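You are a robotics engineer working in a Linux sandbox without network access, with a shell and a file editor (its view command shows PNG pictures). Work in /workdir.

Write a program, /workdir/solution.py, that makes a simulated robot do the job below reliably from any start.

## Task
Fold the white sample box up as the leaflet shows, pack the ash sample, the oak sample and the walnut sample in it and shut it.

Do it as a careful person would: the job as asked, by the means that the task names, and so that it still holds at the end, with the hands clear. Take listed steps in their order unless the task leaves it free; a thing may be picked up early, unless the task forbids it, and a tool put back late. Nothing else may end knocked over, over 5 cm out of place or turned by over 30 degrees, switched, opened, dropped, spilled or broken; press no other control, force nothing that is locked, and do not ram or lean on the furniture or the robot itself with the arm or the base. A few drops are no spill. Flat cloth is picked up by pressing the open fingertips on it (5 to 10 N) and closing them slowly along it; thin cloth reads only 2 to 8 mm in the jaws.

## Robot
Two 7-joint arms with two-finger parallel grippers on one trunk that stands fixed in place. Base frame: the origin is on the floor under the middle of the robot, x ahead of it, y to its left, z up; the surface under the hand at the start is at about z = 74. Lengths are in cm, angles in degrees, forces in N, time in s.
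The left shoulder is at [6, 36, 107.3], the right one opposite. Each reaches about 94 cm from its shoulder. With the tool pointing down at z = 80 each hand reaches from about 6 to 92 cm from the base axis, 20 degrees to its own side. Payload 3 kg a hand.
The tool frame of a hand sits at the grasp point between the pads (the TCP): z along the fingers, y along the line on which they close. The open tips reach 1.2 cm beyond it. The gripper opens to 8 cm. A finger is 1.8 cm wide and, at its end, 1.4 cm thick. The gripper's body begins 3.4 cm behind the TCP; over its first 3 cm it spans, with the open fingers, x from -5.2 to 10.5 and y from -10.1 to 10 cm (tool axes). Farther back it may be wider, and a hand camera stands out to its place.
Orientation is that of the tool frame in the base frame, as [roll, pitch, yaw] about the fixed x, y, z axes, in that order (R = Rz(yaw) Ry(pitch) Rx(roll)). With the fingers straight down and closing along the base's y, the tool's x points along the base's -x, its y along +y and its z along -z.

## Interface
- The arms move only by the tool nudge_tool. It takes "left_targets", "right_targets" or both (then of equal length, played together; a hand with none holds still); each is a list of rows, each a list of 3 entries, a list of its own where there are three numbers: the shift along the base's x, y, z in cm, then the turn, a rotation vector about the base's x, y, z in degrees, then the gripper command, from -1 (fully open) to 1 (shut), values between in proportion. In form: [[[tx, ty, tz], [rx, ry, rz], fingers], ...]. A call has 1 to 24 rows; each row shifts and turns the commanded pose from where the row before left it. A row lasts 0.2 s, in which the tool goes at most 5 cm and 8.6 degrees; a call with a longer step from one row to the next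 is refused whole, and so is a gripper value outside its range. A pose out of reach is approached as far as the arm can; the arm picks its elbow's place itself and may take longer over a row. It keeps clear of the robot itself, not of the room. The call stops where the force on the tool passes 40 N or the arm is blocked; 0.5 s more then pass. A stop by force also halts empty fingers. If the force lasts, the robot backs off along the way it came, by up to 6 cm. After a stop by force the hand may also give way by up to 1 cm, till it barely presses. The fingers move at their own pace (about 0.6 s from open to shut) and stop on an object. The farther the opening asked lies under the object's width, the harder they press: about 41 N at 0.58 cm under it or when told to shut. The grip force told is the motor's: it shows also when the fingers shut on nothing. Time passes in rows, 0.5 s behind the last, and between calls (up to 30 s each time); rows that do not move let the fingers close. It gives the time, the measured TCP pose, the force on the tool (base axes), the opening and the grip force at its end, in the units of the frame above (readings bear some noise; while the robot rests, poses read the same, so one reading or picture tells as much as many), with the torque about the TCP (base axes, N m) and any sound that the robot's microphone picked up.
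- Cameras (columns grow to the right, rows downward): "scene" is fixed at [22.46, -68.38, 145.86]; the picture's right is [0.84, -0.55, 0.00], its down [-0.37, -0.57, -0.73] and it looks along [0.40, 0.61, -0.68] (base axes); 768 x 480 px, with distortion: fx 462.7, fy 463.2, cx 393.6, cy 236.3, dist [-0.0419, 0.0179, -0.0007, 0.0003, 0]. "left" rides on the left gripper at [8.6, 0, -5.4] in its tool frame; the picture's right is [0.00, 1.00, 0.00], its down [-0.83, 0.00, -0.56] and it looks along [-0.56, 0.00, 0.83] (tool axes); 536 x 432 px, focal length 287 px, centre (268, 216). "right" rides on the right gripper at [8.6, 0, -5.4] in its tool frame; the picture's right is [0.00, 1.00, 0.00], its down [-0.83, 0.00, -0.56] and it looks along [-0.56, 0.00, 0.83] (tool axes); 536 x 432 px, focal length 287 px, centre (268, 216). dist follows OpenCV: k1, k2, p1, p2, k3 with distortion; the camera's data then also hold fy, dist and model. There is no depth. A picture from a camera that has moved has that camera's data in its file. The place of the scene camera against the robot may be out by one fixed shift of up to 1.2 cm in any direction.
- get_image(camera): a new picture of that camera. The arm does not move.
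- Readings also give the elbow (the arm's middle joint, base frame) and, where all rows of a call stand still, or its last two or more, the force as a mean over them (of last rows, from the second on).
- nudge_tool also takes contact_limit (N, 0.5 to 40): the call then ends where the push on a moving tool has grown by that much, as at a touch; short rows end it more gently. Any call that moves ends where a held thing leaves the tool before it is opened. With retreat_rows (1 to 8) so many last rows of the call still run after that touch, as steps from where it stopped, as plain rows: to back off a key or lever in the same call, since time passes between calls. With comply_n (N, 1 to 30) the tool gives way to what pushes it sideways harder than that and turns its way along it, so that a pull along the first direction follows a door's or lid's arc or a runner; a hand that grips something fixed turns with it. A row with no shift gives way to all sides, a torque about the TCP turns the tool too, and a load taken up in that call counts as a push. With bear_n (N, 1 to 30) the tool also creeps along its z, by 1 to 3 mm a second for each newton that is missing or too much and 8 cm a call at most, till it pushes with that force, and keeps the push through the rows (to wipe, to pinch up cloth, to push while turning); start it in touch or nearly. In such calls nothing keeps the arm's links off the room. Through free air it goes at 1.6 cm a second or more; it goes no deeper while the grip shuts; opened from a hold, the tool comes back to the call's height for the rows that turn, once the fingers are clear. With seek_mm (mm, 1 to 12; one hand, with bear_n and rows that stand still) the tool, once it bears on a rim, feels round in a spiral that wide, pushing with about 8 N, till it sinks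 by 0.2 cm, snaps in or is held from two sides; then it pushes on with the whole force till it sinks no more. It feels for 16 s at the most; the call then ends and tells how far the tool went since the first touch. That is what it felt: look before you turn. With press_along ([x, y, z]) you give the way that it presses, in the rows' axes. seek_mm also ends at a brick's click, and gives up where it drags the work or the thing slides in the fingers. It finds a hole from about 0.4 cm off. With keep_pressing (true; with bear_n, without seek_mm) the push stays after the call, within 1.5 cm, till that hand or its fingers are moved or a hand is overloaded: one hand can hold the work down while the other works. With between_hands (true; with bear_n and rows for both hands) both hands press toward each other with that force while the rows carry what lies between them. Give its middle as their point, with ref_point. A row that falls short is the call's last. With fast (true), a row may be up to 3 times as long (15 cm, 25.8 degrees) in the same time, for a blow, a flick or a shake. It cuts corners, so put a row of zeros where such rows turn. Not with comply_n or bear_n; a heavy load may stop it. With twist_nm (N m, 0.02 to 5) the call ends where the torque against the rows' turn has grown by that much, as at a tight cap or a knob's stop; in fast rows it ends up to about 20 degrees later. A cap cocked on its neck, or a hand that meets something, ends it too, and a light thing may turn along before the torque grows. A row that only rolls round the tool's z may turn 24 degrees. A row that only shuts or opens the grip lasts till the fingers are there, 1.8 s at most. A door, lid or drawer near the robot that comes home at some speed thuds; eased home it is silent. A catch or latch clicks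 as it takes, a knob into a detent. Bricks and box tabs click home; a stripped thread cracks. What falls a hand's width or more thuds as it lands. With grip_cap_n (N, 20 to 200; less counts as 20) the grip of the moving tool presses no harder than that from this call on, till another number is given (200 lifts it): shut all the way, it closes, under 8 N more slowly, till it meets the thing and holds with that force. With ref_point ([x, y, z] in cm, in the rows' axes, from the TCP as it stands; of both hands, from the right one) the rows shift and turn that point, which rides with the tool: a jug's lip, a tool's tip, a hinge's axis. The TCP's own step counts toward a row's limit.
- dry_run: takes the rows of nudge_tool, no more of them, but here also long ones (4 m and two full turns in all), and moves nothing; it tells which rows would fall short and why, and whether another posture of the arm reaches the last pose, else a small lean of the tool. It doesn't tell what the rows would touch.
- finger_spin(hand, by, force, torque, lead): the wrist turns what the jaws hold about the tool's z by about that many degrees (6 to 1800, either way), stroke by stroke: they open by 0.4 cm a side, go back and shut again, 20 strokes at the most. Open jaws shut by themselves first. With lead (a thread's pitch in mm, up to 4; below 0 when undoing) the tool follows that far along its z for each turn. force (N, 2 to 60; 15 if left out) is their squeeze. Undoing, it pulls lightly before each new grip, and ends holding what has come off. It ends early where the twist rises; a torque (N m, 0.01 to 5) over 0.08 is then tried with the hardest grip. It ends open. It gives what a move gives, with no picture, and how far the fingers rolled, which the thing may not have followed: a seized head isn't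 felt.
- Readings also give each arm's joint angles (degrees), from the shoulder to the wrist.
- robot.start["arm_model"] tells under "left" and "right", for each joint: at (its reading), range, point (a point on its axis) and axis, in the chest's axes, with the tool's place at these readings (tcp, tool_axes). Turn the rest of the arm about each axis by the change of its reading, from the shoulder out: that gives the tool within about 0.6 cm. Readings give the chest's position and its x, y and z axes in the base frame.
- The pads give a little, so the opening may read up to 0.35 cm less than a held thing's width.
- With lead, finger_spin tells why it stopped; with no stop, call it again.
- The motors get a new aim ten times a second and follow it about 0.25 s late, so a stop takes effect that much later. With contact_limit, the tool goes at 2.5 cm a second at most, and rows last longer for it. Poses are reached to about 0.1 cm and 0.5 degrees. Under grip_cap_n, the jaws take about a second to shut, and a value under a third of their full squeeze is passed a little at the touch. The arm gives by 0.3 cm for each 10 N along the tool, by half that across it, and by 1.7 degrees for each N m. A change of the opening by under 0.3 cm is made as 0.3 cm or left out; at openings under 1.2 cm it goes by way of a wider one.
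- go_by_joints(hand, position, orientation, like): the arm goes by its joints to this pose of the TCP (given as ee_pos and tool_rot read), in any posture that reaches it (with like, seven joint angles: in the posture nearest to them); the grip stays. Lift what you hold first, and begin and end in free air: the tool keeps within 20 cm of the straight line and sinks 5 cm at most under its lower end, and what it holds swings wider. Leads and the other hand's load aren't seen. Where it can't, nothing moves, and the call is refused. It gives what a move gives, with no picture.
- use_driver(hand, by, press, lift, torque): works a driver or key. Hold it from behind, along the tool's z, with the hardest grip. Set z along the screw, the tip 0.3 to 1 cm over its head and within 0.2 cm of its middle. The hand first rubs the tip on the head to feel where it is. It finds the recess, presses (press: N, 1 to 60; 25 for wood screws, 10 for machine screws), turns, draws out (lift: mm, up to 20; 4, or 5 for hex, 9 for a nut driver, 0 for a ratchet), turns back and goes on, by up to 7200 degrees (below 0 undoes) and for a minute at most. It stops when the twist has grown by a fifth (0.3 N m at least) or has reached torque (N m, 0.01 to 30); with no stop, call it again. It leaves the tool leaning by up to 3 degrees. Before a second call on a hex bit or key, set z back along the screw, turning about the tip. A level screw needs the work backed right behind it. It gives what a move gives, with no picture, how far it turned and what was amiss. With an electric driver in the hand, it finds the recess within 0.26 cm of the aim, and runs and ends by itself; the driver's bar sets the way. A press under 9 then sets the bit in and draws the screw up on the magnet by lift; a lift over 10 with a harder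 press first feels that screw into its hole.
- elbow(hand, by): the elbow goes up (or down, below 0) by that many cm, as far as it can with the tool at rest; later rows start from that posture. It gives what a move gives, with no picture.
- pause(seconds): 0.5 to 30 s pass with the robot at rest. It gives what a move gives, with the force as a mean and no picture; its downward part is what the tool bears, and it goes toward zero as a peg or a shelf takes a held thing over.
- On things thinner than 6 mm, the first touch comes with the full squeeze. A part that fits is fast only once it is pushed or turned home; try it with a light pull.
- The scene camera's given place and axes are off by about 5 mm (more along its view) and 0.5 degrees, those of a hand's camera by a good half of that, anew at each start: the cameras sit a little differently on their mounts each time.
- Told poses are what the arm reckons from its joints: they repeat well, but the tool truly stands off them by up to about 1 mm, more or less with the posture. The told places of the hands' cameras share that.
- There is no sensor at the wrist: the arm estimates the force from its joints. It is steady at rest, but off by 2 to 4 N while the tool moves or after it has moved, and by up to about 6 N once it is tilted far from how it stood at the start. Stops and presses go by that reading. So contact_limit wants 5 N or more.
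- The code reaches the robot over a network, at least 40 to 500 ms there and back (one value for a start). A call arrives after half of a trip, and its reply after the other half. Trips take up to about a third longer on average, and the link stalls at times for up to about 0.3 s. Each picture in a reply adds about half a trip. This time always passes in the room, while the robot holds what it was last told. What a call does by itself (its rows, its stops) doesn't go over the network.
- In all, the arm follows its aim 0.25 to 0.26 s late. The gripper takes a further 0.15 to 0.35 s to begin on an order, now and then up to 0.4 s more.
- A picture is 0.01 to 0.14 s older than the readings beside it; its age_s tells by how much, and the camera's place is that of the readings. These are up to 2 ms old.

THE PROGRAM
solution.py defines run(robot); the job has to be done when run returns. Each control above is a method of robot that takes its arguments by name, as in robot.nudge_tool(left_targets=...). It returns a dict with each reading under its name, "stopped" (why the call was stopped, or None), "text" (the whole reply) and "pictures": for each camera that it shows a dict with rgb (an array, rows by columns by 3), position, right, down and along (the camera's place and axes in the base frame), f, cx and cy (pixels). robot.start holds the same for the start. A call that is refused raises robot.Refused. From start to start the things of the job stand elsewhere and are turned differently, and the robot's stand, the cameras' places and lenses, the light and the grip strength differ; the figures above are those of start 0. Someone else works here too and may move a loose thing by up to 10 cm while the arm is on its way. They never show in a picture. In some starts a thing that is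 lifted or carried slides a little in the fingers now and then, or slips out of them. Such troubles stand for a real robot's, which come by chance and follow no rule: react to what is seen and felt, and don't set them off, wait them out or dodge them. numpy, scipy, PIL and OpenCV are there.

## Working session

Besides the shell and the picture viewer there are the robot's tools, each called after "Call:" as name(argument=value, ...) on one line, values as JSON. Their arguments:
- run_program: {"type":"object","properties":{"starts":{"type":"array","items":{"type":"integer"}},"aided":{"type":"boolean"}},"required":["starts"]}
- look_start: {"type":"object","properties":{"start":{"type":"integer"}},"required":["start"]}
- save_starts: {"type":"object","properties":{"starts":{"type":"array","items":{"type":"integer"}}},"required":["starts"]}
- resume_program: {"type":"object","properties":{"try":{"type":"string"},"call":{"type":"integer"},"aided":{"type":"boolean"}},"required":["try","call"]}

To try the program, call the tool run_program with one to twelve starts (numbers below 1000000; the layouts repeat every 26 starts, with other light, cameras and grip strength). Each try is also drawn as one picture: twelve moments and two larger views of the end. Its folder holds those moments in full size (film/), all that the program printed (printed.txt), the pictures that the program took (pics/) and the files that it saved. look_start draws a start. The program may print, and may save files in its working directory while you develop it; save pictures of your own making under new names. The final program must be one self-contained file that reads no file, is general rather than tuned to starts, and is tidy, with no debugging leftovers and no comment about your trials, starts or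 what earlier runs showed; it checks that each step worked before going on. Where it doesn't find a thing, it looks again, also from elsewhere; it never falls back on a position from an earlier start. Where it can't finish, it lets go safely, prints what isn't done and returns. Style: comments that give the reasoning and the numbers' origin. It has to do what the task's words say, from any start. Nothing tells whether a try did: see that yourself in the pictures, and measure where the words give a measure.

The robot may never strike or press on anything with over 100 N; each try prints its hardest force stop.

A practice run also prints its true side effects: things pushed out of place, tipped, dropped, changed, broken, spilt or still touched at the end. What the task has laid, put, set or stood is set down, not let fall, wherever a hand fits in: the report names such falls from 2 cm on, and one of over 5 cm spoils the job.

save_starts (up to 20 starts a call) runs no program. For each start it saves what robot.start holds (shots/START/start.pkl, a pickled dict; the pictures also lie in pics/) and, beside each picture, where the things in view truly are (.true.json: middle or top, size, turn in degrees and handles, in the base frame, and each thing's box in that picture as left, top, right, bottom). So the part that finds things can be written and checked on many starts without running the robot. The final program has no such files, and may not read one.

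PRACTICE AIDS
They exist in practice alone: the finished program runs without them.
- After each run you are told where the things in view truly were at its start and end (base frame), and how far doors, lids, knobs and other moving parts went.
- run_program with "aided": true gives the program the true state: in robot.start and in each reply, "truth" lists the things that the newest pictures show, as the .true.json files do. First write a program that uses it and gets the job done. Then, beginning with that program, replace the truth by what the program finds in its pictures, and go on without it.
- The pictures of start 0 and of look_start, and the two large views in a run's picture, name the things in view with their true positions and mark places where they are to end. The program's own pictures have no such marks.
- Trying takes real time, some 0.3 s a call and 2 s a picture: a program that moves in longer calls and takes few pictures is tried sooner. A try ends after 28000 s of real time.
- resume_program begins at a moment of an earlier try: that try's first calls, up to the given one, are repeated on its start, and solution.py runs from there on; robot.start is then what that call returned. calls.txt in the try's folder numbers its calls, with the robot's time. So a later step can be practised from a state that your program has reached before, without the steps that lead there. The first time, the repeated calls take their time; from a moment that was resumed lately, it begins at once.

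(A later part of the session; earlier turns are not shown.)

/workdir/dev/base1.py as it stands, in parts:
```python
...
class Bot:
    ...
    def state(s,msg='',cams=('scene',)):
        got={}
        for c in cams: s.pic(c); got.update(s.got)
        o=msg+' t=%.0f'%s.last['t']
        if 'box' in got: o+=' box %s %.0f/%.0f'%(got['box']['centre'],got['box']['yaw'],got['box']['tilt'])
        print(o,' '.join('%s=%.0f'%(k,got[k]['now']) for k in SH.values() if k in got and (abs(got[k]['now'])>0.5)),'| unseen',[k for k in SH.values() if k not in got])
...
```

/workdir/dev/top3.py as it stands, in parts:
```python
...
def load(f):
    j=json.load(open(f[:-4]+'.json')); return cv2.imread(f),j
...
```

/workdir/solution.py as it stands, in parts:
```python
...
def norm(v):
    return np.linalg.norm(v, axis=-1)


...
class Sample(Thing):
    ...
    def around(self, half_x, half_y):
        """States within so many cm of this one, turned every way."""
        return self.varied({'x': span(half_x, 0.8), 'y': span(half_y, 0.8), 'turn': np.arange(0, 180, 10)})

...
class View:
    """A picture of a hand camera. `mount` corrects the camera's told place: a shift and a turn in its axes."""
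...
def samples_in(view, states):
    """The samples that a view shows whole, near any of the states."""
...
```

Call:
run_program(starts=[44,45,46,47,48,49,50,51,52,53], aided=false)

```text
start 44: the program ran to its end; ended at 1408 s after 661 calls; force stops 1, the hardest at 40 N; side effects: none; picture: runs/072_start44/film.png
truly, at the start (base frame, cm): white sample box middle [70.2, -5.5, 74.1], turned -163.0 degrees; ash sample middle [62.6, 22.2, 74.8], turned 89.0 degrees; white sample box inside top [70.3, -5.6, 74.3], turned -163.0 degrees; oak sample middle [70.3, 26.2, 74.8], turned -90.0 degrees; walnut sample middle [92.1, 29.4, 74.8], turned -119.0 degrees; white sample box right side middle [59.1, -8.9, 74.1], turned to 0.0 degrees (shut 90.0, open 0.0); white sample box right back ear middle [62.4, -19.5, 74.1], turned to 0.0 degrees (shut 90.0, open 0.0); white sample box right front ear middle [55.8, 1.8, 74.1], turned to -0.0 degrees (shut 90.0, open 0.0); white sample box right lid wing middle [66.6, -29.7, 74.1], turned to 0.0 degrees (shut 90.0, open 0.0); white sample box back wall middle [73.5, -16.1, 74.1], turned to -0.0 degrees (shut 90.0, open 0.0); white sample box lid middle [76.6, -26.2, 74.1], turned to 0.0 degrees (shut 90.0, open 0.0); white sample box inner wall middle [65.3, 10.5, 74.1], turned to -0.0 degrees (shut 90.0, open 0.0); white sample box front wall middle [66.9, 5.2, 74.1], turned to -0.0 degrees (shut 90.0, open 0.0); white sample box wall top middle [66.1, 7.8, 74.1], turned to -0.0 degrees (shut 90.0, open 0.0)
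truly, at the end (base frame, cm): white sample box wall top middle [66.5, 8.5, 79.1], turned to 87.7 degrees (shut 90.0, open 0.0); white sample box back wall middle [66.2, -8.7, 76.6], turned to 87.5 degrees (shut 90.0, open 0.0); white sample box front wall middle [66.5, 8.8, 76.6], turned to 89.4 degrees (shut 90.0, open 0.0); white sample box inner wall middle [66.5, 8.1, 76.7], turned to 91.5 degrees (shut 90.0, open 0.0); white sample box lid flap middle [66.5, 7.6, 76.5], turned to 85.2 degrees (shut 90.0, open 0.0); white sample box right side middle [57.2, 0.3, 76.6], turned to 89.6 degrees (shut 90.0, open 0.0); white sample box right lid wing middle [57.6, -0.2, 76.8], turned to 89.7 degrees (shut 90.0, open 0.0); white sample box lid middle [66.3, -0.6, 78.8], turned to 94.5 degrees (shut 90.0, open 0.0)
truly, parts that move: white sample box right side turns from 90 (shut) to 0 (open) degrees: 0 at the start, 0 to 140.9 on the way, 89.6 at the end; white sample box right back ear turns from 90 (shut) to 0 (open) degrees: 0 at the start, -10.2 to 148.8 on the way, 89.4 at the end; white sample box right front ear turns from 90 (shut) to 0 (open) degrees: -0 at the start, -9.9 to 148.4 on the way, 89.6 at the end; white sample box right lid wing turns from 90 (shut) to 0 (open) degrees: 0 at the start, 0 to 151.6 on the way, 89.7 at the end; white sample box back wall turns from 90 (shut) to 0 (open) degrees: -0 at the start, -2 to 90.5 on the way, 87.5 at the end; white sample box lid turns from 90 (shut) to 0 (open) degrees: 0 at the start, -0.5 to 94.5 on the way, 94.5 at the end; white sample box inner wall turns from 90 (shut) to 0 (open) degrees: -0 at the start, -0 to 109.3 on the way, 91.5 at the end; white sample box front wall turns from 90 (shut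) to 0 (open) degrees: -0 at the start, -0 to 90.5 on the way, 89.4 at the end
The box is folded, packed and shut.

start 45: the program ran to its end; ended at 1390 s after 696 calls; force stops 1, the hardest at 40 N; side effects: none; picture: runs/072_start45/film.png
truly, at the start (base frame, cm): white sample box middle [67.7, -22.8, 74.1], turned 151.0 degrees; ash sample middle [61.0, 5.8, 74.8], turned -2.0 degrees; white sample box inside top [67.6, -22.9, 74.3], turned 151.0 degrees; oak sample middle [63.8, 29.6, 74.8], turned -142.0 degrees; walnut sample middle [85.0, 20.1, 74.8], turned 24.0 degrees; white sample box right back ear middle [52.2, -26.8, 74.1], turned to 0.0 degrees (shut 90.0, open 0.0); white sample box back wall middle [62.3, -32.5, 74.1], turned to -0.0 degrees (shut 90.0, open 0.0); white sample box right lid wing middle [47.7, -36.9, 74.1], turned to 0.0 degrees (shut 90.0, open 0.0); white sample box lid middle [57.2, -41.8, 74.1], turned to 0.0 degrees (shut 90.0, open 0.0); white sample box right side middle [57.5, -17.2, 74.1], turned to 0.0 degrees (shut 90.0, open 0.0); white sample box left back ear middle [72.5, -38.1, 74.1], turned to 0.0 degrees (shut 90.0, open 0.0); white sample box left lid wing middle [66.3, -47.2, 74.1], turned to 0.0 degrees (shut 90.0, open 0.0); white sample box lid flap middle [52.2, -50.7, 74.1], turned to 0.0 degrees (shut 90.0, open 0.0); white sample box left side middle [77.9, -28.4, 74.1], turned to 0.0 degrees (shut 90.0, open 0.0); white sample box right front ear middle [63.0, -7.3, 74.1], turned to -0.0 degrees (shut 90.0, open 0.0); white sample box front wall middle [73.1, -13.1, 74.1], turned to -0.0 degrees (shut 90.0, open 0.0)
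truly, at the end (base frame, cm): white sample box wall top middle [62.0, 8.2, 79.1], turned to 87.6 degrees (shut 90.0, open 0.0); white sample box back wall middle [61.7, -8.9, 76.6], turned to 87.5 degrees (shut 90.0, open 0.0); white sample box front wall middle [62.0, 8.6, 76.6], turned to 89.4 degrees (shut 90.0, open 0.0); white sample box inner wall middle [62.0, 7.8, 76.7], turned to 91.5 degrees (shut 90.0, open 0.0); white sample box lid flap middle [62.0, 7.4, 76.5], turned to 85.2 degrees (shut 90.0, open 0.0); white sample box right lid wing middle [53.2, -0.4, 76.8], turned to 89.9 degrees (shut 90.0, open 0.0); white sample box right side middle [52.7, 0.1, 76.6], turned to 89.6 degrees (shut 90.0, open 0.0); white sample box lid middle [61.9, -0.8, 78.8], turned to 94.5 degrees (shut 90.0, open 0.0)
truly, parts that move: white sample box right back ear turns from 90 (shut) to 0 (open) degrees: 0 at the start, -7.2 to 149.6 on the way, 89.5 at the end; white sample box back wall turns from 90 (shut) to 0 (open) degrees: -0 at the start, -2.3 to 90.5 on the way, 87.5 at the end; white sample box right lid wing turns from 90 (shut) to 0 (open) degrees: 0 at the start, 0 to 153 on the way, 89.9 at the end; white sample box lid turns from 90 (shut) to 0 (open) degrees: 0 at the start, -0.5 to 94.5 on the way, 94.5 at the end; white sample box right side turns from 90 (shut) to 0 (open) degrees: 0 at the start, 0 to 139.5 on the way, 89.6 at the end; white sample box left back ear turns from 90 (shut) to 0 (open) degrees: 0 at the start, -6.8 to 148.9 on the way, 89.4 at the end; white sample box left lid wing turns from 90 (shut) to 0 (open) degrees: 0 at the start, 0 to 152.8 on the way, 90.8 at the end; white sample box lid flap turns from 90 (shut) to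 0 (open) degrees: 0 at the start, 0 to 104.8 on the way, 85.2 at the end
The box is folded, packed and shut.

start 46: the program ran to its end; ended at 1475 s after 656 calls; force stops 0; side effects: none; picture: runs/072_start46/film.png
truly, at the start (base frame, cm): white sample box middle [65.9, -14.5, 74.1], turned 152.0 degrees; ash sample middle [55.5, 10.3, 74.8], turned -173.0 degrees; white sample box inside top [65.8, -14.6, 74.3], turned 152.0 degrees; oak sample middle [67.8, 16.5, 74.8], turned -126.0 degrees; walnut sample middle [81.9, 12.5, 74.8], turned 33.0 degrees; white sample box right back ear middle [50.5, -18.9, 74.1], turned to 0.0 degrees (shut 90.0, open 0.0); white sample box right lid wing middle [46.2, -29.0, 74.1], turned to 0.0 degrees (shut 90.0, open 0.0); white sample box back wall middle [60.7, -24.3, 74.1], turned to -0.0 degrees (shut 90.0, open 0.0); white sample box lid middle [55.7, -33.7, 74.1], turned to -0.0 degrees (shut 90.0, open 0.0); white sample box right side middle [55.6, -9.1, 74.1], turned to 0.0 degrees (shut 90.0, open 0.0); white sample box lid flap middle [51.0, -42.7, 74.1], turned to 0.0 degrees (shut 90.0, open 0.0); white sample box left back ear middle [71.0, -29.7, 74.1], turned to 0.0 degrees (shut 90.0, open 0.0); white sample box left lid wing middle [65.0, -38.9, 74.1], turned to 0.0 degrees (shut 90.0, open 0.0); white sample box right front ear middle [60.9, 0.9, 74.1], turned to -0.0 degrees (shut 90.0, open 0.0); white sample box left side middle [76.2, -19.9, 74.1], turned to 0.0 degrees (shut 90.0, open 0.0); white sample box front wall middle [71.1, -4.7, 74.1], turned to -0.0 degrees (shut 90.0, open 0.0)
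truly, at the end (base frame, cm): white sample box back wall middle [60.2, -12.5, 76.6], turned to 87.5 degrees (shut 90.0, open 0.0); white sample box right lid wing middle [51.6, -4.0, 76.9], turned to 90.0 degrees (shut 90.0, open 0.0); white sample box wall top middle [60.5, 4.6, 79.1], turned to 88.7 degrees (shut 90.0, open 0.0); white sample box lid middle [60.3, -4.5, 78.8], turned to 94.0 degrees (shut 90.0, open 0.0); white sample box right side middle [51.2, -3.6, 76.6], turned to 90.0 degrees (shut 90.0, open 0.0); white sample box front wall middle [60.5, 4.9, 76.6], turned to 89.4 degrees (shut 90.0, open 0.0); white sample box inner wall middle [60.5, 4.2, 76.7], turned to 90.5 degrees (shut 90.0, open 0.0); white sample box lid flap middle [60.5, 3.8, 76.6], turned to 85.7 degrees (shut 90.0, open 0.0); white sample box left lid wing middle [69.1, -4.4, 76.9], turned to 89.3 degrees (shut 90.0, open 0.0); white sample box left side middle [69.5, -4.0, 76.6], turned to 89.5 degrees (shut 90.0, open 0.0)
truly, parts that move: white sample box right back ear turns from 90 (shut) to 0 (open) degrees: 0 at the start, -8.5 to 149 on the way, 89.4 at the end; white sample box right lid wing turns from 90 (shut) to 0 (open) degrees: 0 at the start, 0 to 151.8 on the way, 90 at the end; white sample box back wall turns from 90 (shut) to 0 (open) degrees: -0 at the start, -2 to 90.5 on the way, 87.5 at the end; white sample box lid turns from 90 (shut) to 0 (open) degrees: -0 at the start, -0.5 to 94 on the way, 94 at the end; white sample box right side turns from 90 (shut) to 0 (open) degrees: 0 at the start, -0.5 to 140.1 on the way, 90 at the end; white sample box lid flap turns from 90 (shut) to 0 (open) degrees: 0 at the start, 0 to 104.7 on the way, 85.7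 at the end; white sample box left back ear turns from 90 (shut) to 0 (open) degrees: 0 at the start, -6.3 to 148.4 on the way, 89.4 at the end; white sample box left lid wing turns from 90 (shut) to 0 (open) degrees: 0 at the start, 0 to 151.6 on the way, 89.3 at the end
The box is folded, packed and shut.

start 47: the program ran to its end; ended at 1336 s after 668 calls; force stops 0; side effects: none; picture: runs/072_start47/film.png
truly, at the start (base frame, cm): white sample box middle [65.9, -15.5, 74.1], turned 169.0 degrees; ash sample middle [66.1, 10.0, 74.8], turned -178.0 degrees; white sample box inside top [65.8, -15.7, 74.3], turned 169.0 degrees; oak sample middle [68.9, 20.9, 74.8], turned -99.0 degrees; walnut sample middle [80.6, 6.8, 74.8], turned 118.0 degrees; white sample box right back ear middle [52.4, -24.1, 74.1], turned to 0.0 degrees (shut 90.0, open 0.0); white sample box right side middle [54.5, -13.3, 74.1], turned to 0.0 degrees (shut 90.0, open 0.0); white sample box back wall middle [63.7, -26.4, 74.1], turned to -0.0 degrees (shut 90.0, open 0.0); white sample box right lid wing middle [51.2, -35.1, 74.1], turned to 0.0 degrees (shut 90.0, open 0.0); white sample box lid middle [61.7, -36.8, 74.1], turned to 0.0 degrees (shut 90.0, open 0.0); white sample box right front ear middle [56.7, -2.2, 74.1], turned to -0.0 degrees (shut 90.0, open 0.0); white sample box inner wall middle [69.1, 0.8, 74.1], turned to -0.0 degrees (shut 90.0, open 0.0); white sample box front wall middle [68.0, -4.6, 74.1], turned to -0.0 degrees (shut 90.0, open 0.0); white sample box left back ear middle [75.1, -28.6, 74.1], turned to 0.0 degrees (shut 90.0, open 0.0); white sample box left side middle [77.3, -17.8, 74.1], turned to 0.0 degrees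 (shut 90.0, open 0.0); white sample box wall top middle [68.6, -1.9, 74.1], turned to -0.0 degrees (shut 90.0, open 0.0)
truly, at the end (base frame, cm): white sample box back wall middle [60.1, -12.3, 76.6], turned to 87.5 degrees (shut 90.0, open 0.0); white sample box wall top middle [60.3, 4.8, 79.1], turned to 89.0 degrees (shut 90.0, open 0.0); white sample box right lid wing middle [51.5, -3.9, 76.8], turned to 90.0 degrees (shut 90.0, open 0.0); white sample box lid middle [60.2, -4.2, 78.7], turned to 94.6 degrees (shut 90.0, open 0.0); white sample box right side middle [51.1, -3.4, 76.6], turned to 90.0 degrees (shut 90.0, open 0.0); white sample box front wall middle [60.3, 5.2, 76.6], turned to 89.4 degrees (shut 90.0, open 0.0); white sample box inner wall middle [60.3, 4.4, 76.7], turned to 90.1 degrees (shut 90.0, open 0.0); white sample box left lid wing middle [68.9, -4.1, 76.8], turned to 89.5 degrees (shut 90.0, open 0.0); white sample box left side middle [69.4, -3.6, 76.6], turned to 89.6 degrees (shut 90.0, open 0.0)
truly, parts that move: white sample box right back ear turns from 90 (shut) to 0 (open) degrees: 0 at the start, -7.7 to 149.2 on the way, 89.4 at the end; white sample box right side turns from 90 (shut) to 0 (open) degrees: 0 at the start, 0 to 139.7 on the way, 90 at the end; white sample box back wall turns from 90 (shut) to 0 (open) degrees: -0 at the start, -1.9 to 90.5 on the way, 87.5 at the end; white sample box right lid wing turns from 90 (shut) to 0 (open) degrees: 0 at the start, 0 to 152 on the way, 90 at the end; white sample box lid turns from 90 (shut) to 0 (open) degrees: 0 at the start, -0.6 to 94.6 on the way, 94.6 at the end; white sample box right front ear turns from 90 (shut) to 0 (open) degrees: -0 at the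 start, -7.4 to 150.5 on the way, 89.6 at the end; white sample box inner wall turns from 90 (shut) to 0 (open) degrees: -0 at the start, -0 to 108.7 on the way, 90.1 at the end; white sample box front wall turns from 90 (shut) to 0 (open) degrees: -0 at the start, -0 to 90.5 on the way, 89.4 at the end
The box is folded, packed and shut.

start 48: the program ran to its end; ended at 1346 s after 674 calls; force stops 0; side effects: none; picture: runs/072_start48/film.png
truly, at the start (base frame, cm): white sample box middle [68.2, -22.3, 74.1], turned 169.0 degrees; ash sample middle [63.0, 11.9, 74.8], turned 37.0 degrees; white sample box inside top [68.1, -22.4, 74.3], turned 169.0 degrees; oak sample middle [90.8, 20.0, 74.8], turned -61.0 degrees; walnut sample middle [78.6, 1.3, 74.8], turned -32.0 degrees; white sample box right side middle [56.7, -20.1, 74.1], turned to 0.0 degrees (shut 90.0, open 0.0); white sample box right back ear middle [54.7, -30.9, 74.1], turned to 0.0 degrees (shut 90.0, open 0.0); white sample box right front ear middle [58.9, -9.0, 74.1], turned to -0.0 degrees (shut 90.0, open 0.0); white sample box back wall middle [66.0, -33.2, 74.1], turned to -0.0 degrees (shut 90.0, open 0.0); white sample box front wall middle [70.3, -11.3, 74.1], turned to -0.0 degrees (shut 90.0, open 0.0); white sample box right lid wing middle [53.6, -41.9, 74.1], turned to 0.0 degrees (shut 90.0, open 0.0); white sample box wall top middle [70.8, -8.6, 74.1], turned to -0.0 degrees (shut 90.0, open 0.0); white sample box lid middle [64.0, -43.6, 74.1], turned to 0.0 degrees (shut 90.0, open 0.0); white sample box inner wall middle [71.3, -5.9, 74.1], turned to 0.0 degrees (shut 90.0, open 0.0); white sample box left side middle [79.6, -24.5,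 74.1], turned to 0.0 degrees (shut 90.0, open 0.0); white sample box left back ear middle [77.4, -35.3, 74.1], turned to 0.0 degrees (shut 90.0, open 0.0)
truly, at the end (base frame, cm): white sample box wall top middle [66.1, 8.1, 79.1], turned to 87.9 degrees (shut 90.0, open 0.0); white sample box back wall middle [66.1, -9.1, 76.6], turned to 87.4 degrees (shut 90.0, open 0.0); white sample box front wall middle [66.1, 8.4, 76.6], turned to 89.4 degrees (shut 90.0, open 0.0); white sample box inner wall middle [66.1, 7.7, 76.7], turned to 91.2 degrees (shut 90.0, open 0.0); white sample box lid flap middle [66.1, 7.2, 76.9], turned to 86.6 degrees (shut 90.0, open 0.0); white sample box right lid wing middle [57.4, -0.7, 77.1], turned to 89.7 degrees (shut 90.0, open 0.0); white sample box right side middle [56.9, -0.3, 76.6], turned to 89.3 degrees (shut 90.0, open 0.0); white sample box lid middle [66.1, -1.0, 79.0], turned to 93.1 degrees (shut 90.0, open 0.0)
truly, parts that move: white sample box right side turns from 90 (shut) to 0 (open) degrees: 0 at the start, -0.1 to 139.5 on the way, 89.3 at the end; white sample box right back ear turns from 90 (shut) to 0 (open) degrees: 0 at the start, -7.3 to 148.8 on the way, 89.4 at the end; white sample box right front ear turns from 90 (shut) to 0 (open) degrees: -0 at the start, -7.1 to 149.3 on the way, 89.6 at the end; white sample box back wall turns from 90 (shut) to 0 (open) degrees: -0 at the start, -2.3 to 90.5 on the way, 87.4 at the end; white sample box front wall turns from 90 (shut) to 0 (open) degrees: -0 at the start, -0 to 90.5 on the way, 89.4 at the end; white sample box right lid wing turns from 90 (shut) to 0 (open) degrees: 0 at the start, 0 to 152.1 on the way, 89.7 at the end; white sample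 box wall top turns from 90 (shut) to 0 (open) degrees: -0 at the start, -0.3 to 89.3 on the way, 87.9 at the end; white sample box lid turns from 90 (shut) to 0 (open) degrees: 0 at the start, -0.6 to 93.1 on the way, 93.1 at the end
The box is folded, packed and shut.

start 49: the program ran to its end; ended at 1393 s after 652 calls; force stops 0; side effects: none; picture: runs/072_start49/film.png
truly, at the start (base frame, cm): white sample box middle [68.0, -24.0, 74.1], turned -166.0 degrees; ash sample middle [65.9, 11.1, 74.8], turned -131.0 degrees; white sample box inside top [68.1, -24.2, 74.3], turned -166.0 degrees; oak sample middle [74.9, 10.6, 74.8], turned 86.0 degrees; walnut sample middle [54.1, 3.4, 74.8], turned -111.0 degrees; white sample box right back ear middle [59.5, -37.6, 74.1], turned to 0.0 degrees (shut 90.0, open 0.0); white sample box right side middle [56.8, -26.8, 74.1], turned to 0.0 degrees (shut 90.0, open 0.0); white sample box back wall middle [70.7, -34.8, 74.1], turned to -0.0 degrees (shut 90.0, open 0.0); white sample box right lid wing middle [63.1, -48.0, 74.1], turned to 0.0 degrees (shut 90.0, open 0.0); white sample box lid middle [73.3, -45.1, 74.1], turned to 0.0 degrees (shut 90.0, open 0.0); white sample box right front ear middle [54.0, -15.9, 74.1], turned to -0.0 degrees (shut 90.0, open 0.0); white sample box left back ear middle [82.0, -31.9, 74.1], turned to 0.0 degrees (shut 90.0, open 0.0); white sample box front wall middle [65.3, -13.2, 74.1], turned to -0.0 degrees (shut 90.0, open 0.0); white sample box left side middle [79.3, -21.2, 74.1], turned to 0.0 degrees (shut 90.0, open 0.0); white sample box lid flap middle [75.8, -54.9, 74.1], turned to 0.0 degrees (shut 90.0, open 0.0); white sample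 box left lid wing middle [83.7, -42.8, 74.1], turned to 0.0 degrees (shut 90.0, open 0.0)
truly, at the end (base frame, cm): white sample box back wall middle [60.7, -10.3, 76.6], turned to 87.6 degrees (shut 90.0, open 0.0); white sample box wall top middle [61.0, 6.8, 79.1], turned to 87.8 degrees (shut 90.0, open 0.0); white sample box front wall middle [61.0, 7.2, 76.6], turned to 89.4 degrees (shut 90.0, open 0.0); white sample box inner wall middle [61.0, 6.4, 76.7], turned to 91.4 degrees (shut 90.0, open 0.0); white sample box right lid wing middle [52.2, -1.8, 76.8], turned to 91.7 degrees (shut 90.0, open 0.0); white sample box lid middle [60.8, -2.2, 78.7], turned to 94.8 degrees (shut 90.0, open 0.0); white sample box right side middle [51.7, -1.4, 76.6], turned to 90.0 degrees (shut 90.0, open 0.0)
truly, parts that move: white sample box right back ear turns from 90 (shut) to 0 (open) degrees: 0 at the start, -9.7 to 149.1 on the way, 89.4 at the end; white sample box right side turns from 90 (shut) to 0 (open) degrees: 0 at the start, 0 to 140.6 on the way, 90 at the end; white sample box back wall turns from 90 (shut) to 0 (open) degrees: -0 at the start, -2.3 to 90.5 on the way, 87.6 at the end; white sample box right lid wing turns from 90 (shut) to 0 (open) degrees: 0 at the start, 0 to 154.4 on the way, 91.7 at the end; white sample box lid turns from 90 (shut) to 0 (open) degrees: 0 at the start, -0.5 to 94.8 on the way, 94.8 at the end; white sample box right front ear turns from 90 (shut) to 0 (open) degrees: -0 at the start, -9.5 to 148 on the way, 89.6 at the end; white sample box left back ear turns from 90 (shut) to 0 (open) degrees: 0 at the start, -6.8 to 149.4 on the way, 89.5 at the end; white sample box front wall turns from 90 (shut) to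 0 (open) degrees: -0 at the start, -0 to 90.6 on the way, 89.4 at the end
The box is folded, packed and shut.

start 50: the program ran to its end; ended at 1379 s after 724 calls; force stops 2, the hardest at 40 N; side effects: none; picture: runs/072_start50/film.png
truly, at the start (base frame, cm): white sample box middle [61.1, -23.8, 74.1], turned 153.0 degrees; ash sample middle [69.8, 3.0, 74.8], turned 43.0 degrees; white sample box inside top [61.0, -24.0, 74.3], turned 153.0 degrees; oak sample middle [53.2, 10.7, 74.8], turned 95.0 degrees; walnut sample middle [85.3, 11.9, 74.8], turned 30.0 degrees; white sample box back wall middle [55.9, -33.7, 74.1], turned to -0.0 degrees (shut 90.0, open 0.0); white sample box left back ear middle [66.2, -39.0, 74.1], turned to 0.0 degrees (shut 90.0, open 0.0); white sample box lid middle [51.0, -43.1, 74.1], turned to 0.0 degrees (shut 90.0, open 0.0); white sample box left lid wing middle [60.3, -48.3, 74.1], turned to 0.0 degrees (shut 90.0, open 0.0); white sample box left side middle [71.4, -29.2, 74.1], turned to 0.0 degrees (shut 90.0, open 0.0); white sample box right back ear middle [45.7, -28.3, 74.1], turned to 0.0 degrees (shut 90.0, open 0.0); white sample box right lid wing middle [41.5, -38.5, 74.1], turned to 0.0 degrees (shut 90.0, open 0.0); white sample box right side middle [50.7, -18.5, 74.1], turned to 0.0 degrees (shut 90.0, open 0.0); white sample box lid flap middle [46.4, -52.1, 74.1], turned to 0.0 degrees (shut 90.0, open 0.0); white sample box front wall middle [66.2, -14.0, 74.1], turned to -0.0 degrees (shut 90.0, open 0.0); white sample box left front ear middle [76.5, -19.2, 74.1], turned to -0.0 degrees (shut 90.0, open 0.0)
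truly, at the end (base frame, cm): white sample box back wall middle [56.2, -12.7, 76.6], turned to 87.5 degrees (shut 90.0, open 0.0); white sample box lid middle [56.3, -4.6, 78.8], turned to 94.5 degrees (shut 90.0, open 0.0); white sample box wall top middle [56.4, 4.4, 79.1], turned to 88.3 degrees (shut 90.0, open 0.0); white sample box right lid wing middle [47.6, -4.3, 76.8], turned to 91.3 degrees (shut 90.0, open 0.0); white sample box right side middle [47.1, -3.8, 76.6], turned to 90.0 degrees (shut 90.0, open 0.0); white sample box front wall middle [56.4, 4.8, 76.6], turned to 89.4 degrees (shut 90.0, open 0.0); white sample box inner wall middle [56.4, 4.1, 76.7], turned to 90.8 degrees (shut 90.0, open 0.0); white sample box left lid wing middle [65.0, -4.5, 76.8], turned to 89.5 degrees (shut 90.0, open 0.0); white sample box left side middle [65.4, -4.0, 76.6], turned to 89.6 degrees (shut 90.0, open 0.0)
truly, parts that move: white sample box back wall turns from 90 (shut) to 0 (open) degrees: -0 at the start, -2.1 to 90.5 on the way, 87.5 at the end; white sample box left back ear turns from 90 (shut) to 0 (open) degrees: 0 at the start, -8.5 to 148.3 on the way, 89.4 at the end; white sample box lid turns from 90 (shut) to 0 (open) degrees: 0 at the start, -0.4 to 94.5 on the way, 94.5 at the end; white sample box left lid wing turns from 90 (shut) to 0 (open) degrees: 0 at the start, 0 to 153.1 on the way, 89.5 at the end; white sample box left side turns from 90 (shut) to 0 (open) degrees: 0 at the start, 0 to 140.1 on the way, 89.6 at the end; white sample box right back ear turns from 90 (shut) to 0 (open) degrees: 0 at the start, -6.7 to 148.5 on the way, 89.4 at the end; white sample box right lid wing turns from 90 (shut) to 0 (open) degrees: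 0 at the start, 0 to 153.2 on the way, 91.3 at the end; white sample box right side turns from 90 (shut) to 0 (open) degrees: 0 at the start, -0.7 to 138.9 on the way, 90 at the end
The box is folded, packed and shut.

start 51: the program ran to its end; ended at 1269 s after 681 calls; force stops 0; side effects: none; picture: runs/072_start51/film.png
truly, at the start (base frame, cm): white sample box middle [65.9, -24.8, 74.1], turned 154.0 degrees; ash sample middle [52.3, 1.1, 74.8], turned 73.0 degrees; white sample box inside top [65.8, -24.9, 74.3], turned 154.0 degrees; oak sample middle [65.3, 5.7, 74.8], turned -100.0 degrees; walnut sample middle [80.0, 0.3, 74.8], turned -133.0 degrees; white sample box right back ear middle [50.7, -29.7, 74.1], turned to 0.0 degrees (shut 90.0, open 0.0); white sample box right lid wing middle [46.8, -40.1, 74.1], turned to 0.0 degrees (shut 90.0, open 0.0); white sample box back wall middle [61.1, -34.8, 74.1], turned to -0.0 degrees (shut 90.0, open 0.0); white sample box lid middle [56.5, -44.4, 74.1], turned to 0.0 degrees (shut 90.0, open 0.0); white sample box right side middle [55.4, -19.8, 74.1], turned to 0.0 degrees (shut 90.0, open 0.0); white sample box lid flap middle [52.1, -53.5, 74.1], turned to 0.0 degrees (shut 90.0, open 0.0); white sample box right front ear middle [60.3, -9.6, 74.1], turned to -0.0 degrees (shut 90.0, open 0.0); white sample box left lid wing middle [65.9, -49.2, 74.1], turned to 0.0 degrees (shut 90.0, open 0.0); white sample box left back ear middle [71.6, -39.8, 74.1], turned to 0.0 degrees (shut 90.0, open 0.0); white sample box inner wall middle [73.1, -9.8, 74.1], turned to 0.0 degrees (shut 90.0, open 0.0); white sample box left side middle [76.4, -29.8, 74.1], turned to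 0.0 degrees (shut 90.0, open 0.0)
truly, at the end (base frame, cm): white sample box middle [55.9, -4.1, 74.1], turned 178.0 degrees; white sample box back wall middle [55.6, -12.9, 76.6], turned to 87.5 degrees (shut 90.0, open 0.0); white sample box lid middle [55.9, -4.8, 78.9], turned to 93.8 degrees (shut 90.0, open 0.0); white sample box wall top middle [56.2, 4.2, 79.1], turned to 87.4 degrees (shut 90.0, open 0.0); white sample box right lid wing middle [47.2, -4.2, 76.9], turned to 90.5 degrees (shut 90.0, open 0.0); white sample box right side middle [46.8, -3.8, 76.6], turned to 90.0 degrees (shut 90.0, open 0.0); white sample box front wall middle [56.3, 4.6, 76.6], turned to 89.4 degrees (shut 90.0, open 0.0); white sample box inner wall middle [56.2, 3.9, 76.7], turned to 91.7 degrees (shut 90.0, open 0.0); white sample box lid flap middle [56.2, 3.4, 76.7], turned to 85.9 degrees (shut 90.0, open 0.0); white sample box left lid wing middle [64.6, -4.9, 76.9], turned to 89.5 degrees (shut 90.0, open 0.0); white sample box left side middle [65.1, -4.4, 76.6], turned to 89.5 degrees (shut 90.0, open 0.0)
truly, parts that move: white sample box right back ear turns from 90 (shut) to 0 (open) degrees: 0 at the start, -8.4 to 148.3 on the way, 89.4 at the end; white sample box right lid wing turns from 90 (shut) to 0 (open) degrees: 0 at the start, 0 to 152.2 on the way, 90.5 at the end; white sample box back wall turns from 90 (shut) to 0 (open) degrees: -0 at the start, -2 to 90.5 on the way, 87.5 at the end; white sample box lid turns from 90 (shut) to 0 (open) degrees: 0 at the start, -0.4 to 93.8 on the way, 93.8 at the end; white sample box right side turns from 90 (shut) to 0 (open) degrees: 0 at the start, 0 to 140 on the way, 90 at the end; white sample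 box lid flap turns from 90 (shut) to 0 (open) degrees: 0 at the start, 0 to 103.4 on the way, 85.9 at the end; white sample box right front ear turns from 90 (shut) to 0 (open) degrees: -0 at the start, -8.2 to 149.2 on the way, 89.6 at the end; white sample box left lid wing turns from 90 (shut) to 0 (open) degrees: 0 at the start, 0 to 150.9 on the way, 89.5 at the end
The box is folded, packed and shut.

start 52: the program ran to its end; ended at 1297 s after 678 calls; force stops 0; side effects: none; picture: runs/072_start52/film.png
truly, at the start (base frame, cm): white sample box middle [65.9, -13.1, 74.1], turned 166.0 degrees; ash sample middle [54.9, 17.3, 74.8], turned -93.0 degrees; white sample box inside top [65.9, -13.2, 74.3], turned 166.0 degrees; oak sample middle [68.1, 15.6, 74.8], turned -70.0 degrees; walnut sample middle [89.3, 14.6, 74.8], turned -94.0 degrees; white sample box right back ear middle [51.9, -20.9, 74.1], turned to 0.0 degrees (shut 90.0, open 0.0); white sample box right lid wing middle [50.2, -31.8, 74.1], turned to 0.0 degrees (shut 90.0, open 0.0); white sample box right side middle [54.7, -10.2, 74.1], turned to 0.0 degrees (shut 90.0, open 0.0); white sample box back wall middle [63.2, -23.8, 74.1], turned to -0.0 degrees (shut 90.0, open 0.0); white sample box lid middle [60.5, -34.1, 74.1], turned to 0.0 degrees (shut 90.0, open 0.0); white sample box right front ear middle [57.5, 0.7, 74.1], turned to -0.0 degrees (shut 90.0, open 0.0); white sample box lid flap middle [58.0, -43.9, 74.1], turned to 0.0 degrees (shut 90.0, open 0.0); white sample box left back ear middle [74.4, -26.7, 74.1], turned to 0.0 degrees (shut 90.0, open 0.0); white sample box left lid wing middle [70.7, -37.1, 74.1], turned to 0.0 degrees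 (shut 90.0, open 0.0); white sample box front wall middle [68.7, -2.3, 74.1], turned to -0.0 degrees (shut 90.0, open 0.0); white sample box inner wall middle [70.1, 3.1, 74.1], turned to -0.0 degrees (shut 90.0, open 0.0)
truly, at the end (base frame, cm): white sample box back wall middle [61.2, -12.2, 76.6], turned to 88.2 degrees (shut 90.0, open 0.0); white sample box wall top middle [60.6, 4.9, 79.1], turned to 86.0 degrees (shut 90.0, open 0.0); white sample box right lid wing middle [52.2, -4.2, 76.8], turned to 88.7 degrees (shut 90.0, open 0.0); white sample box right side middle [51.8, -3.8, 76.6], turned to 90.2 degrees (shut 90.0, open 0.0); white sample box lid middle [60.9, -4.1, 78.7], turned to 94.1 degrees (shut 90.0, open 0.0); white sample box front wall middle [60.6, 5.3, 76.6], turned to 89.4 degrees (shut 90.0, open 0.0); white sample box inner wall middle [60.6, 4.5, 76.7], turned to 93.1 degrees (shut 90.0, open 0.0)
truly, parts that move: white sample box right back ear turns from 90 (shut) to 0 (open) degrees: 0 at the start, -7.3 to 147.7 on the way, 89.5 at the end; white sample box right lid wing turns from 90 (shut) to 0 (open) degrees: 0 at the start, 0 to 149 on the way, 88.7 at the end; white sample box right side turns from 90 (shut) to 0 (open) degrees: 0 at the start, 0 to 139.5 on the way, 90.2 at the end; white sample box back wall turns from 90 (shut) to 0 (open) degrees: -0 at the start, -2.1 to 90.5 on the way, 88.2 at the end; white sample box lid turns from 90 (shut) to 0 (open) degrees: 0 at the start, -0.9 to 94.1 on the way, 94.1 at the end; white sample box right front ear turns from 90 (shut) to 0 (open) degrees: -0 at the start, -7.1 to 151.4 on the way, 89.6 at the end; white sample box lid flap turns from 90 (shut) to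 0 (open) degrees: 0 at the start, 0 to 104.3 on the way, 85.7 at the end; white sample box left back ear turns from 90 (shut) to 0 (open) degrees: 0 at the start, -7.2 to 147.4 on the way, 89.5 at the end
The box is folded, packed and shut.

start 53: the program ran to its end; ended at 1444 s after 720 calls; force stops 1, the hardest at 40 N; side effects: none; picture: runs/072_start53/film.png
truly, at the start (base frame, cm): white sample box middle [66.2, -1.2, 74.1], turned 133.0 degrees; ash sample middle [46.1, 34.1, 74.8], turned -84.0 degrees; white sample box inside top [66.1, -1.3, 74.3], turned 133.0 degrees; oak sample middle [53.5, 22.4, 74.8], turned -17.0 degrees; walnut sample middle [83.2, 24.0, 74.8], turned 80.0 degrees; white sample box left back ear middle [66.0, -17.3, 74.1], turned to 0.0 degrees (shut 90.0, open 0.0); white sample box left lid wing middle [57.3, -24.0, 74.1], turned to 0.0 degrees (shut 90.0, open 0.0); white sample box back wall middle [58.1, -8.8, 74.1], turned to -0.0 degrees (shut 90.0, open 0.0); white sample box lid middle [50.3, -16.0, 74.1], turned to 0.0 degrees (shut 90.0, open 0.0); white sample box left side middle [74.2, -9.7, 74.1], turned to 0.0 degrees (shut 90.0, open 0.0); white sample box lid flap middle [42.9, -22.9, 74.1], turned to 0.0 degrees (shut 90.0, open 0.0); white sample box right lid wing middle [42.9, -8.4, 74.1], turned to 0.0 degrees (shut 90.0, open 0.0); white sample box right back ear middle [50.2, -0.2, 74.1], turned to 0.0 degrees (shut 90.0, open 0.0); white sample box right side middle [58.3, 7.3, 74.1], turned to 0.0 degrees (shut 90.0, open 0.0); white sample box right front ear middle [66.6, 14.9, 74.1], turned to -0.0 degrees (shut 90.0, open 0.0); white sample box left front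 ear middle [82.4, -2.1, 74.1], turned to -0.0 degrees (shut 90.0, open 0.0)
truly, at the end (base frame, cm): white sample box back wall middle [57.4, -13.0, 76.6], turned to 87.5 degrees (shut 90.0, open 0.0); white sample box lid middle [57.3, -4.9, 78.7], turned to 94.5 degrees (shut 90.0, open 0.0); white sample box right lid wing middle [48.6, -4.7, 76.8], turned to 89.1 degrees (shut 90.0, open 0.0); white sample box wall top middle [57.3, 4.1, 79.1], turned to 89.0 degrees (shut 90.0, open 0.0); white sample box right side middle [48.2, -4.3, 76.6], turned to 90.3 degrees (shut 90.0, open 0.0); white sample box front wall middle [57.3, 4.5, 76.6], turned to 89.4 degrees (shut 90.0, open 0.0); white sample box inner wall middle [57.3, 3.7, 76.7], turned to 90.2 degrees (shut 90.0, open 0.0); white sample box left lid wing middle [66.1, -4.6, 76.8], turned to 89.5 degrees (shut 90.0, open 0.0); white sample box left side middle [66.5, -4.2, 76.6], turned to 89.6 degrees (shut 90.0, open 0.0)
truly, parts that move: white sample box left back ear turns from 90 (shut) to 0 (open) degrees: 0 at the start, -6.6 to 150.4 on the way, 89.4 at the end; white sample box left lid wing turns from 90 (shut) to 0 (open) degrees: 0 at the start, 0 to 150.8 on the way, 89.5 at the end; white sample box back wall turns from 90 (shut) to 0 (open) degrees: -0 at the start, -1.8 to 90.5 on the way, 87.5 at the end; white sample box lid turns from 90 (shut) to 0 (open) degrees: 0 at the start, -0.6 to 94.5 on the way, 94.5 at the end; white sample box left side turns from 90 (shut) to 0 (open) degrees: 0 at the start, 0 to 138.9 on the way, 89.6 at the end; white sample box lid flap turns from 90 (shut) to 0 (open) degrees: 0 at the start, 0 to 108.2 on the way, 85.1 at the end; white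 sample box right lid wing turns from 90 (shut) to 0 (open) degrees: 0 at the start, 0 to 149.8 on the way, 89.1 at the end; white sample box right back ear turns from 90 (shut) to 0 (open) degrees: 0 at the start, -10.9 to 148.4 on the way, 89.5 at the end
The box is folded, packed and shut.
```

```bash
cd /workdir; ls runs/072_start44 runs/072_start44/film; head -5 runs/072_start44/calls.txt | cut -c1-260; sed -n '30,36p' runs/072_start44/calls.txt | cut -c1-260; cat runs/072_start44/printed.txt; cut -c1-400 runs/072_start50/calls.txt | grep -i -E "stop|left the" | head
```

```text
runs/072_start44:
calls.txt
film
film.png
pics
printed.txt
solution.py

runs/072_start44/film:
00_0s.png
01_50s.png
02_103s.png
03_153s.png
04_220s.png
05_309s.png
06_487s.png
07_674s.png
08_842s.png
09_994s.png
10_1226s.png
11_1408s.png
1 3.0 s go_by_joints
2 4.1 s nudge_tool
3 4.4 s get_image
4 7.4 s go_by_joints
5 8.7 s nudge_tool
30 58.3 s get_image
31 59.7 s nudge_tool
32 62.9 s nudge_tool
33 64.7 s nudge_tool
34 65.9 s nudge_tool
35 67.5 s nudge_tool
36 69.0 s nudge_tool
The box is folded, packed and shut.
```

```bash
cd /workdir && python3 - <<'E'
import cv2,glob,json,numpy as np
top,end=[],[]
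for d in sorted(glob.glob('/workdir/runs/072_*')):
    F=sorted((x for x in glob.glob(d+'/pics/*.png')),key=lambda x:int(x.split('/')[-1].split('_')[0]))
    J=[json.load(open(f[:-4]+'.json')) for f in F]
    ins=[f for f,j in zip(F,J) if 'left' in f.split('/')[-1] and abs(j['position'][2]-(74+17+1.2+5.4))<0.4]
    a=cv2.resize(cv2.imread(ins[-1])[20:300,110:430],None,fx=0.8,fy=0.8,interpolation=cv2.INTER_AREA); cv2.putText(a,d[-7:],(3,14),0,.5,(0,0,255),1); top.append(a)
    l=[f for f in F if 'left' in f.split('/')[-1]][-1]
    a=cv2.resize(cv2.imread(l)[0:350,68:468],(256,224),interpolation=cv2.INTER_AREA); end.append(a)
rows=[]
for i in (0,5): rows+=[np.hstack(top[i:i+5]),np.hstack(end[i:i+5])]
cv2.imwrite('/workdir/v/a.png',np.vstack(rows))
E
```

```text
(no output)
```

View /workdir/v/a.png

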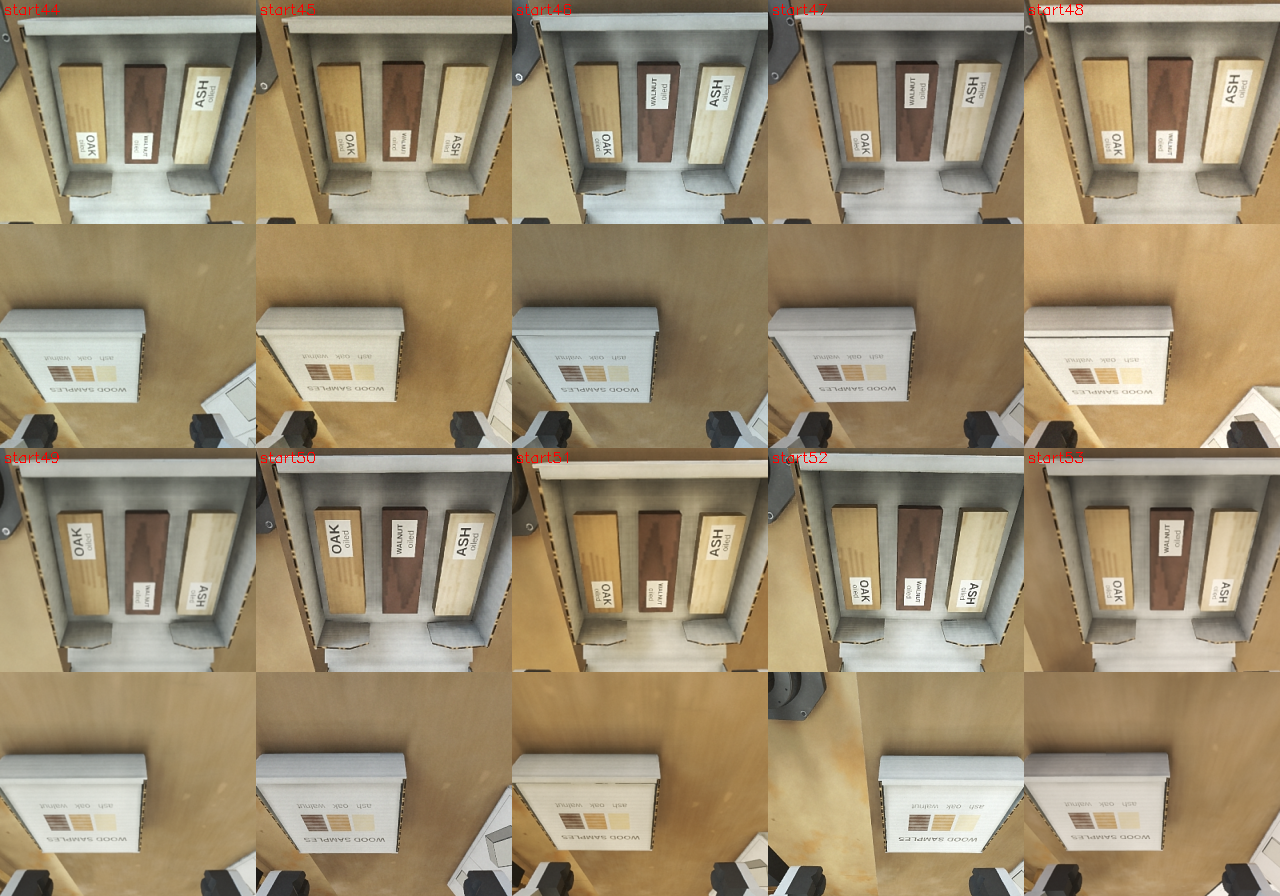

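```bash
cd /workdir && python3 - <<'E'
import glob,json,numpy as np,cv2
import solution as S
for d in sorted(glob.glob('/workdir/runs/072_*')):
    F=sorted((x for x in glob.glob(d+'/pics/*left.png')),key=lambda x:int(x.split('/')[-1].split('_')[0]))
    o=[]
    for f in F:
        j=json.load(open(f[:-4]+'.json')); j={k:np.array(v) if isinstance(v,list) else v for k,v in j.items()}
        if abs(j['position'][2]-93.2)<0.5 and abs(j['along'][2]+0.83)<0.03:
            j['rgb']=cv2.imread(f)[...,::-1]; h=j['along'][:2]/np.linalg.norm(j['along'][:2]); p=j['position'][:2]+8.6*h
            s=S.samples_in(S.View(j,np.zeros(6)),S.Sample(*p).around(1.6,1.6)); s=[x for x in s if S.norm(x.state[:2]-p)<2.5]
            o.append('%d:%s(%.0f,%.0f)'%(int(f.split('/')[-1].split('_')[0]),'d%.1f'%s[0].darkness if s else 'none',*p))
    print(d[-7:],' '.join(o))
E
cmp solution.py runs/072_start53/solution.py && echo "solution.py is the tested file"
```

```text
start44 38:d0.1(63,22) 62:d0.6(71,26) 517:d0.2(60,30) 550:d0.6(69,30) 628:d1.1(80,29)
start45 41:d0.6(64,30) 64:d0.3(61,6) 105:d1.3(81,22) 586:d0.3(63,27) 615:d0.7(55,27) 665:d1.2(71,27)
start46 43:d0.3(55,11) 67:d0.6(68,17) 105:d1.0(78,14) 548:d0.2(55,27) 578:d0.7(64,27) 628:d1.0(73,27)
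start47 41:d0.7(68,21) 64:d0.5(66,10) 102:d1.0(76,8) 534:d0.2(62,26) 564:d0.7(54,26) 614:d1.1(70,26) 636:d1.1(70,34)
start48 40:d0.2(63,12) 82:d1.2(75,2) 119:d0.6(79,23) 564:d0.2(60,30) 594:d0.6(76,30) 644:d1.1(68,29)
start49 37:d1.1(54,4) 57:d0.1(66,11) 78:d0.5(75,11) 541:d0.2(65,27) 571:d0.5(73,27) 622:d1.1(56,27)
start50 39:d0.7(53,11) 62:d0.2(70,3) 104:d1.0(80,14) 614:d0.2(58,26) 644:d0.6(50,26) 694:d1.0(66,25)
start51 40:d0.3(53,1) 63:d0.7(66,6) 101:d1.2(74,2) 569:d0.3(50,25) 599:d0.7(59,25) 649:d1.2(68,25)
start52 40:d0.3(54,17) 63:d0.7(68,15) 101:d1.1(78,17) 566:d0.3(55,26) 596:d0.7(62,26) 646:d1.1(71,26)
start53 65:d0.8(54,23) 89:d1.0(83,24) 610:d0.3(46,34) 640:d0.7(55,23) 690:d1.0(66,26)
solution.py is the tested file
```

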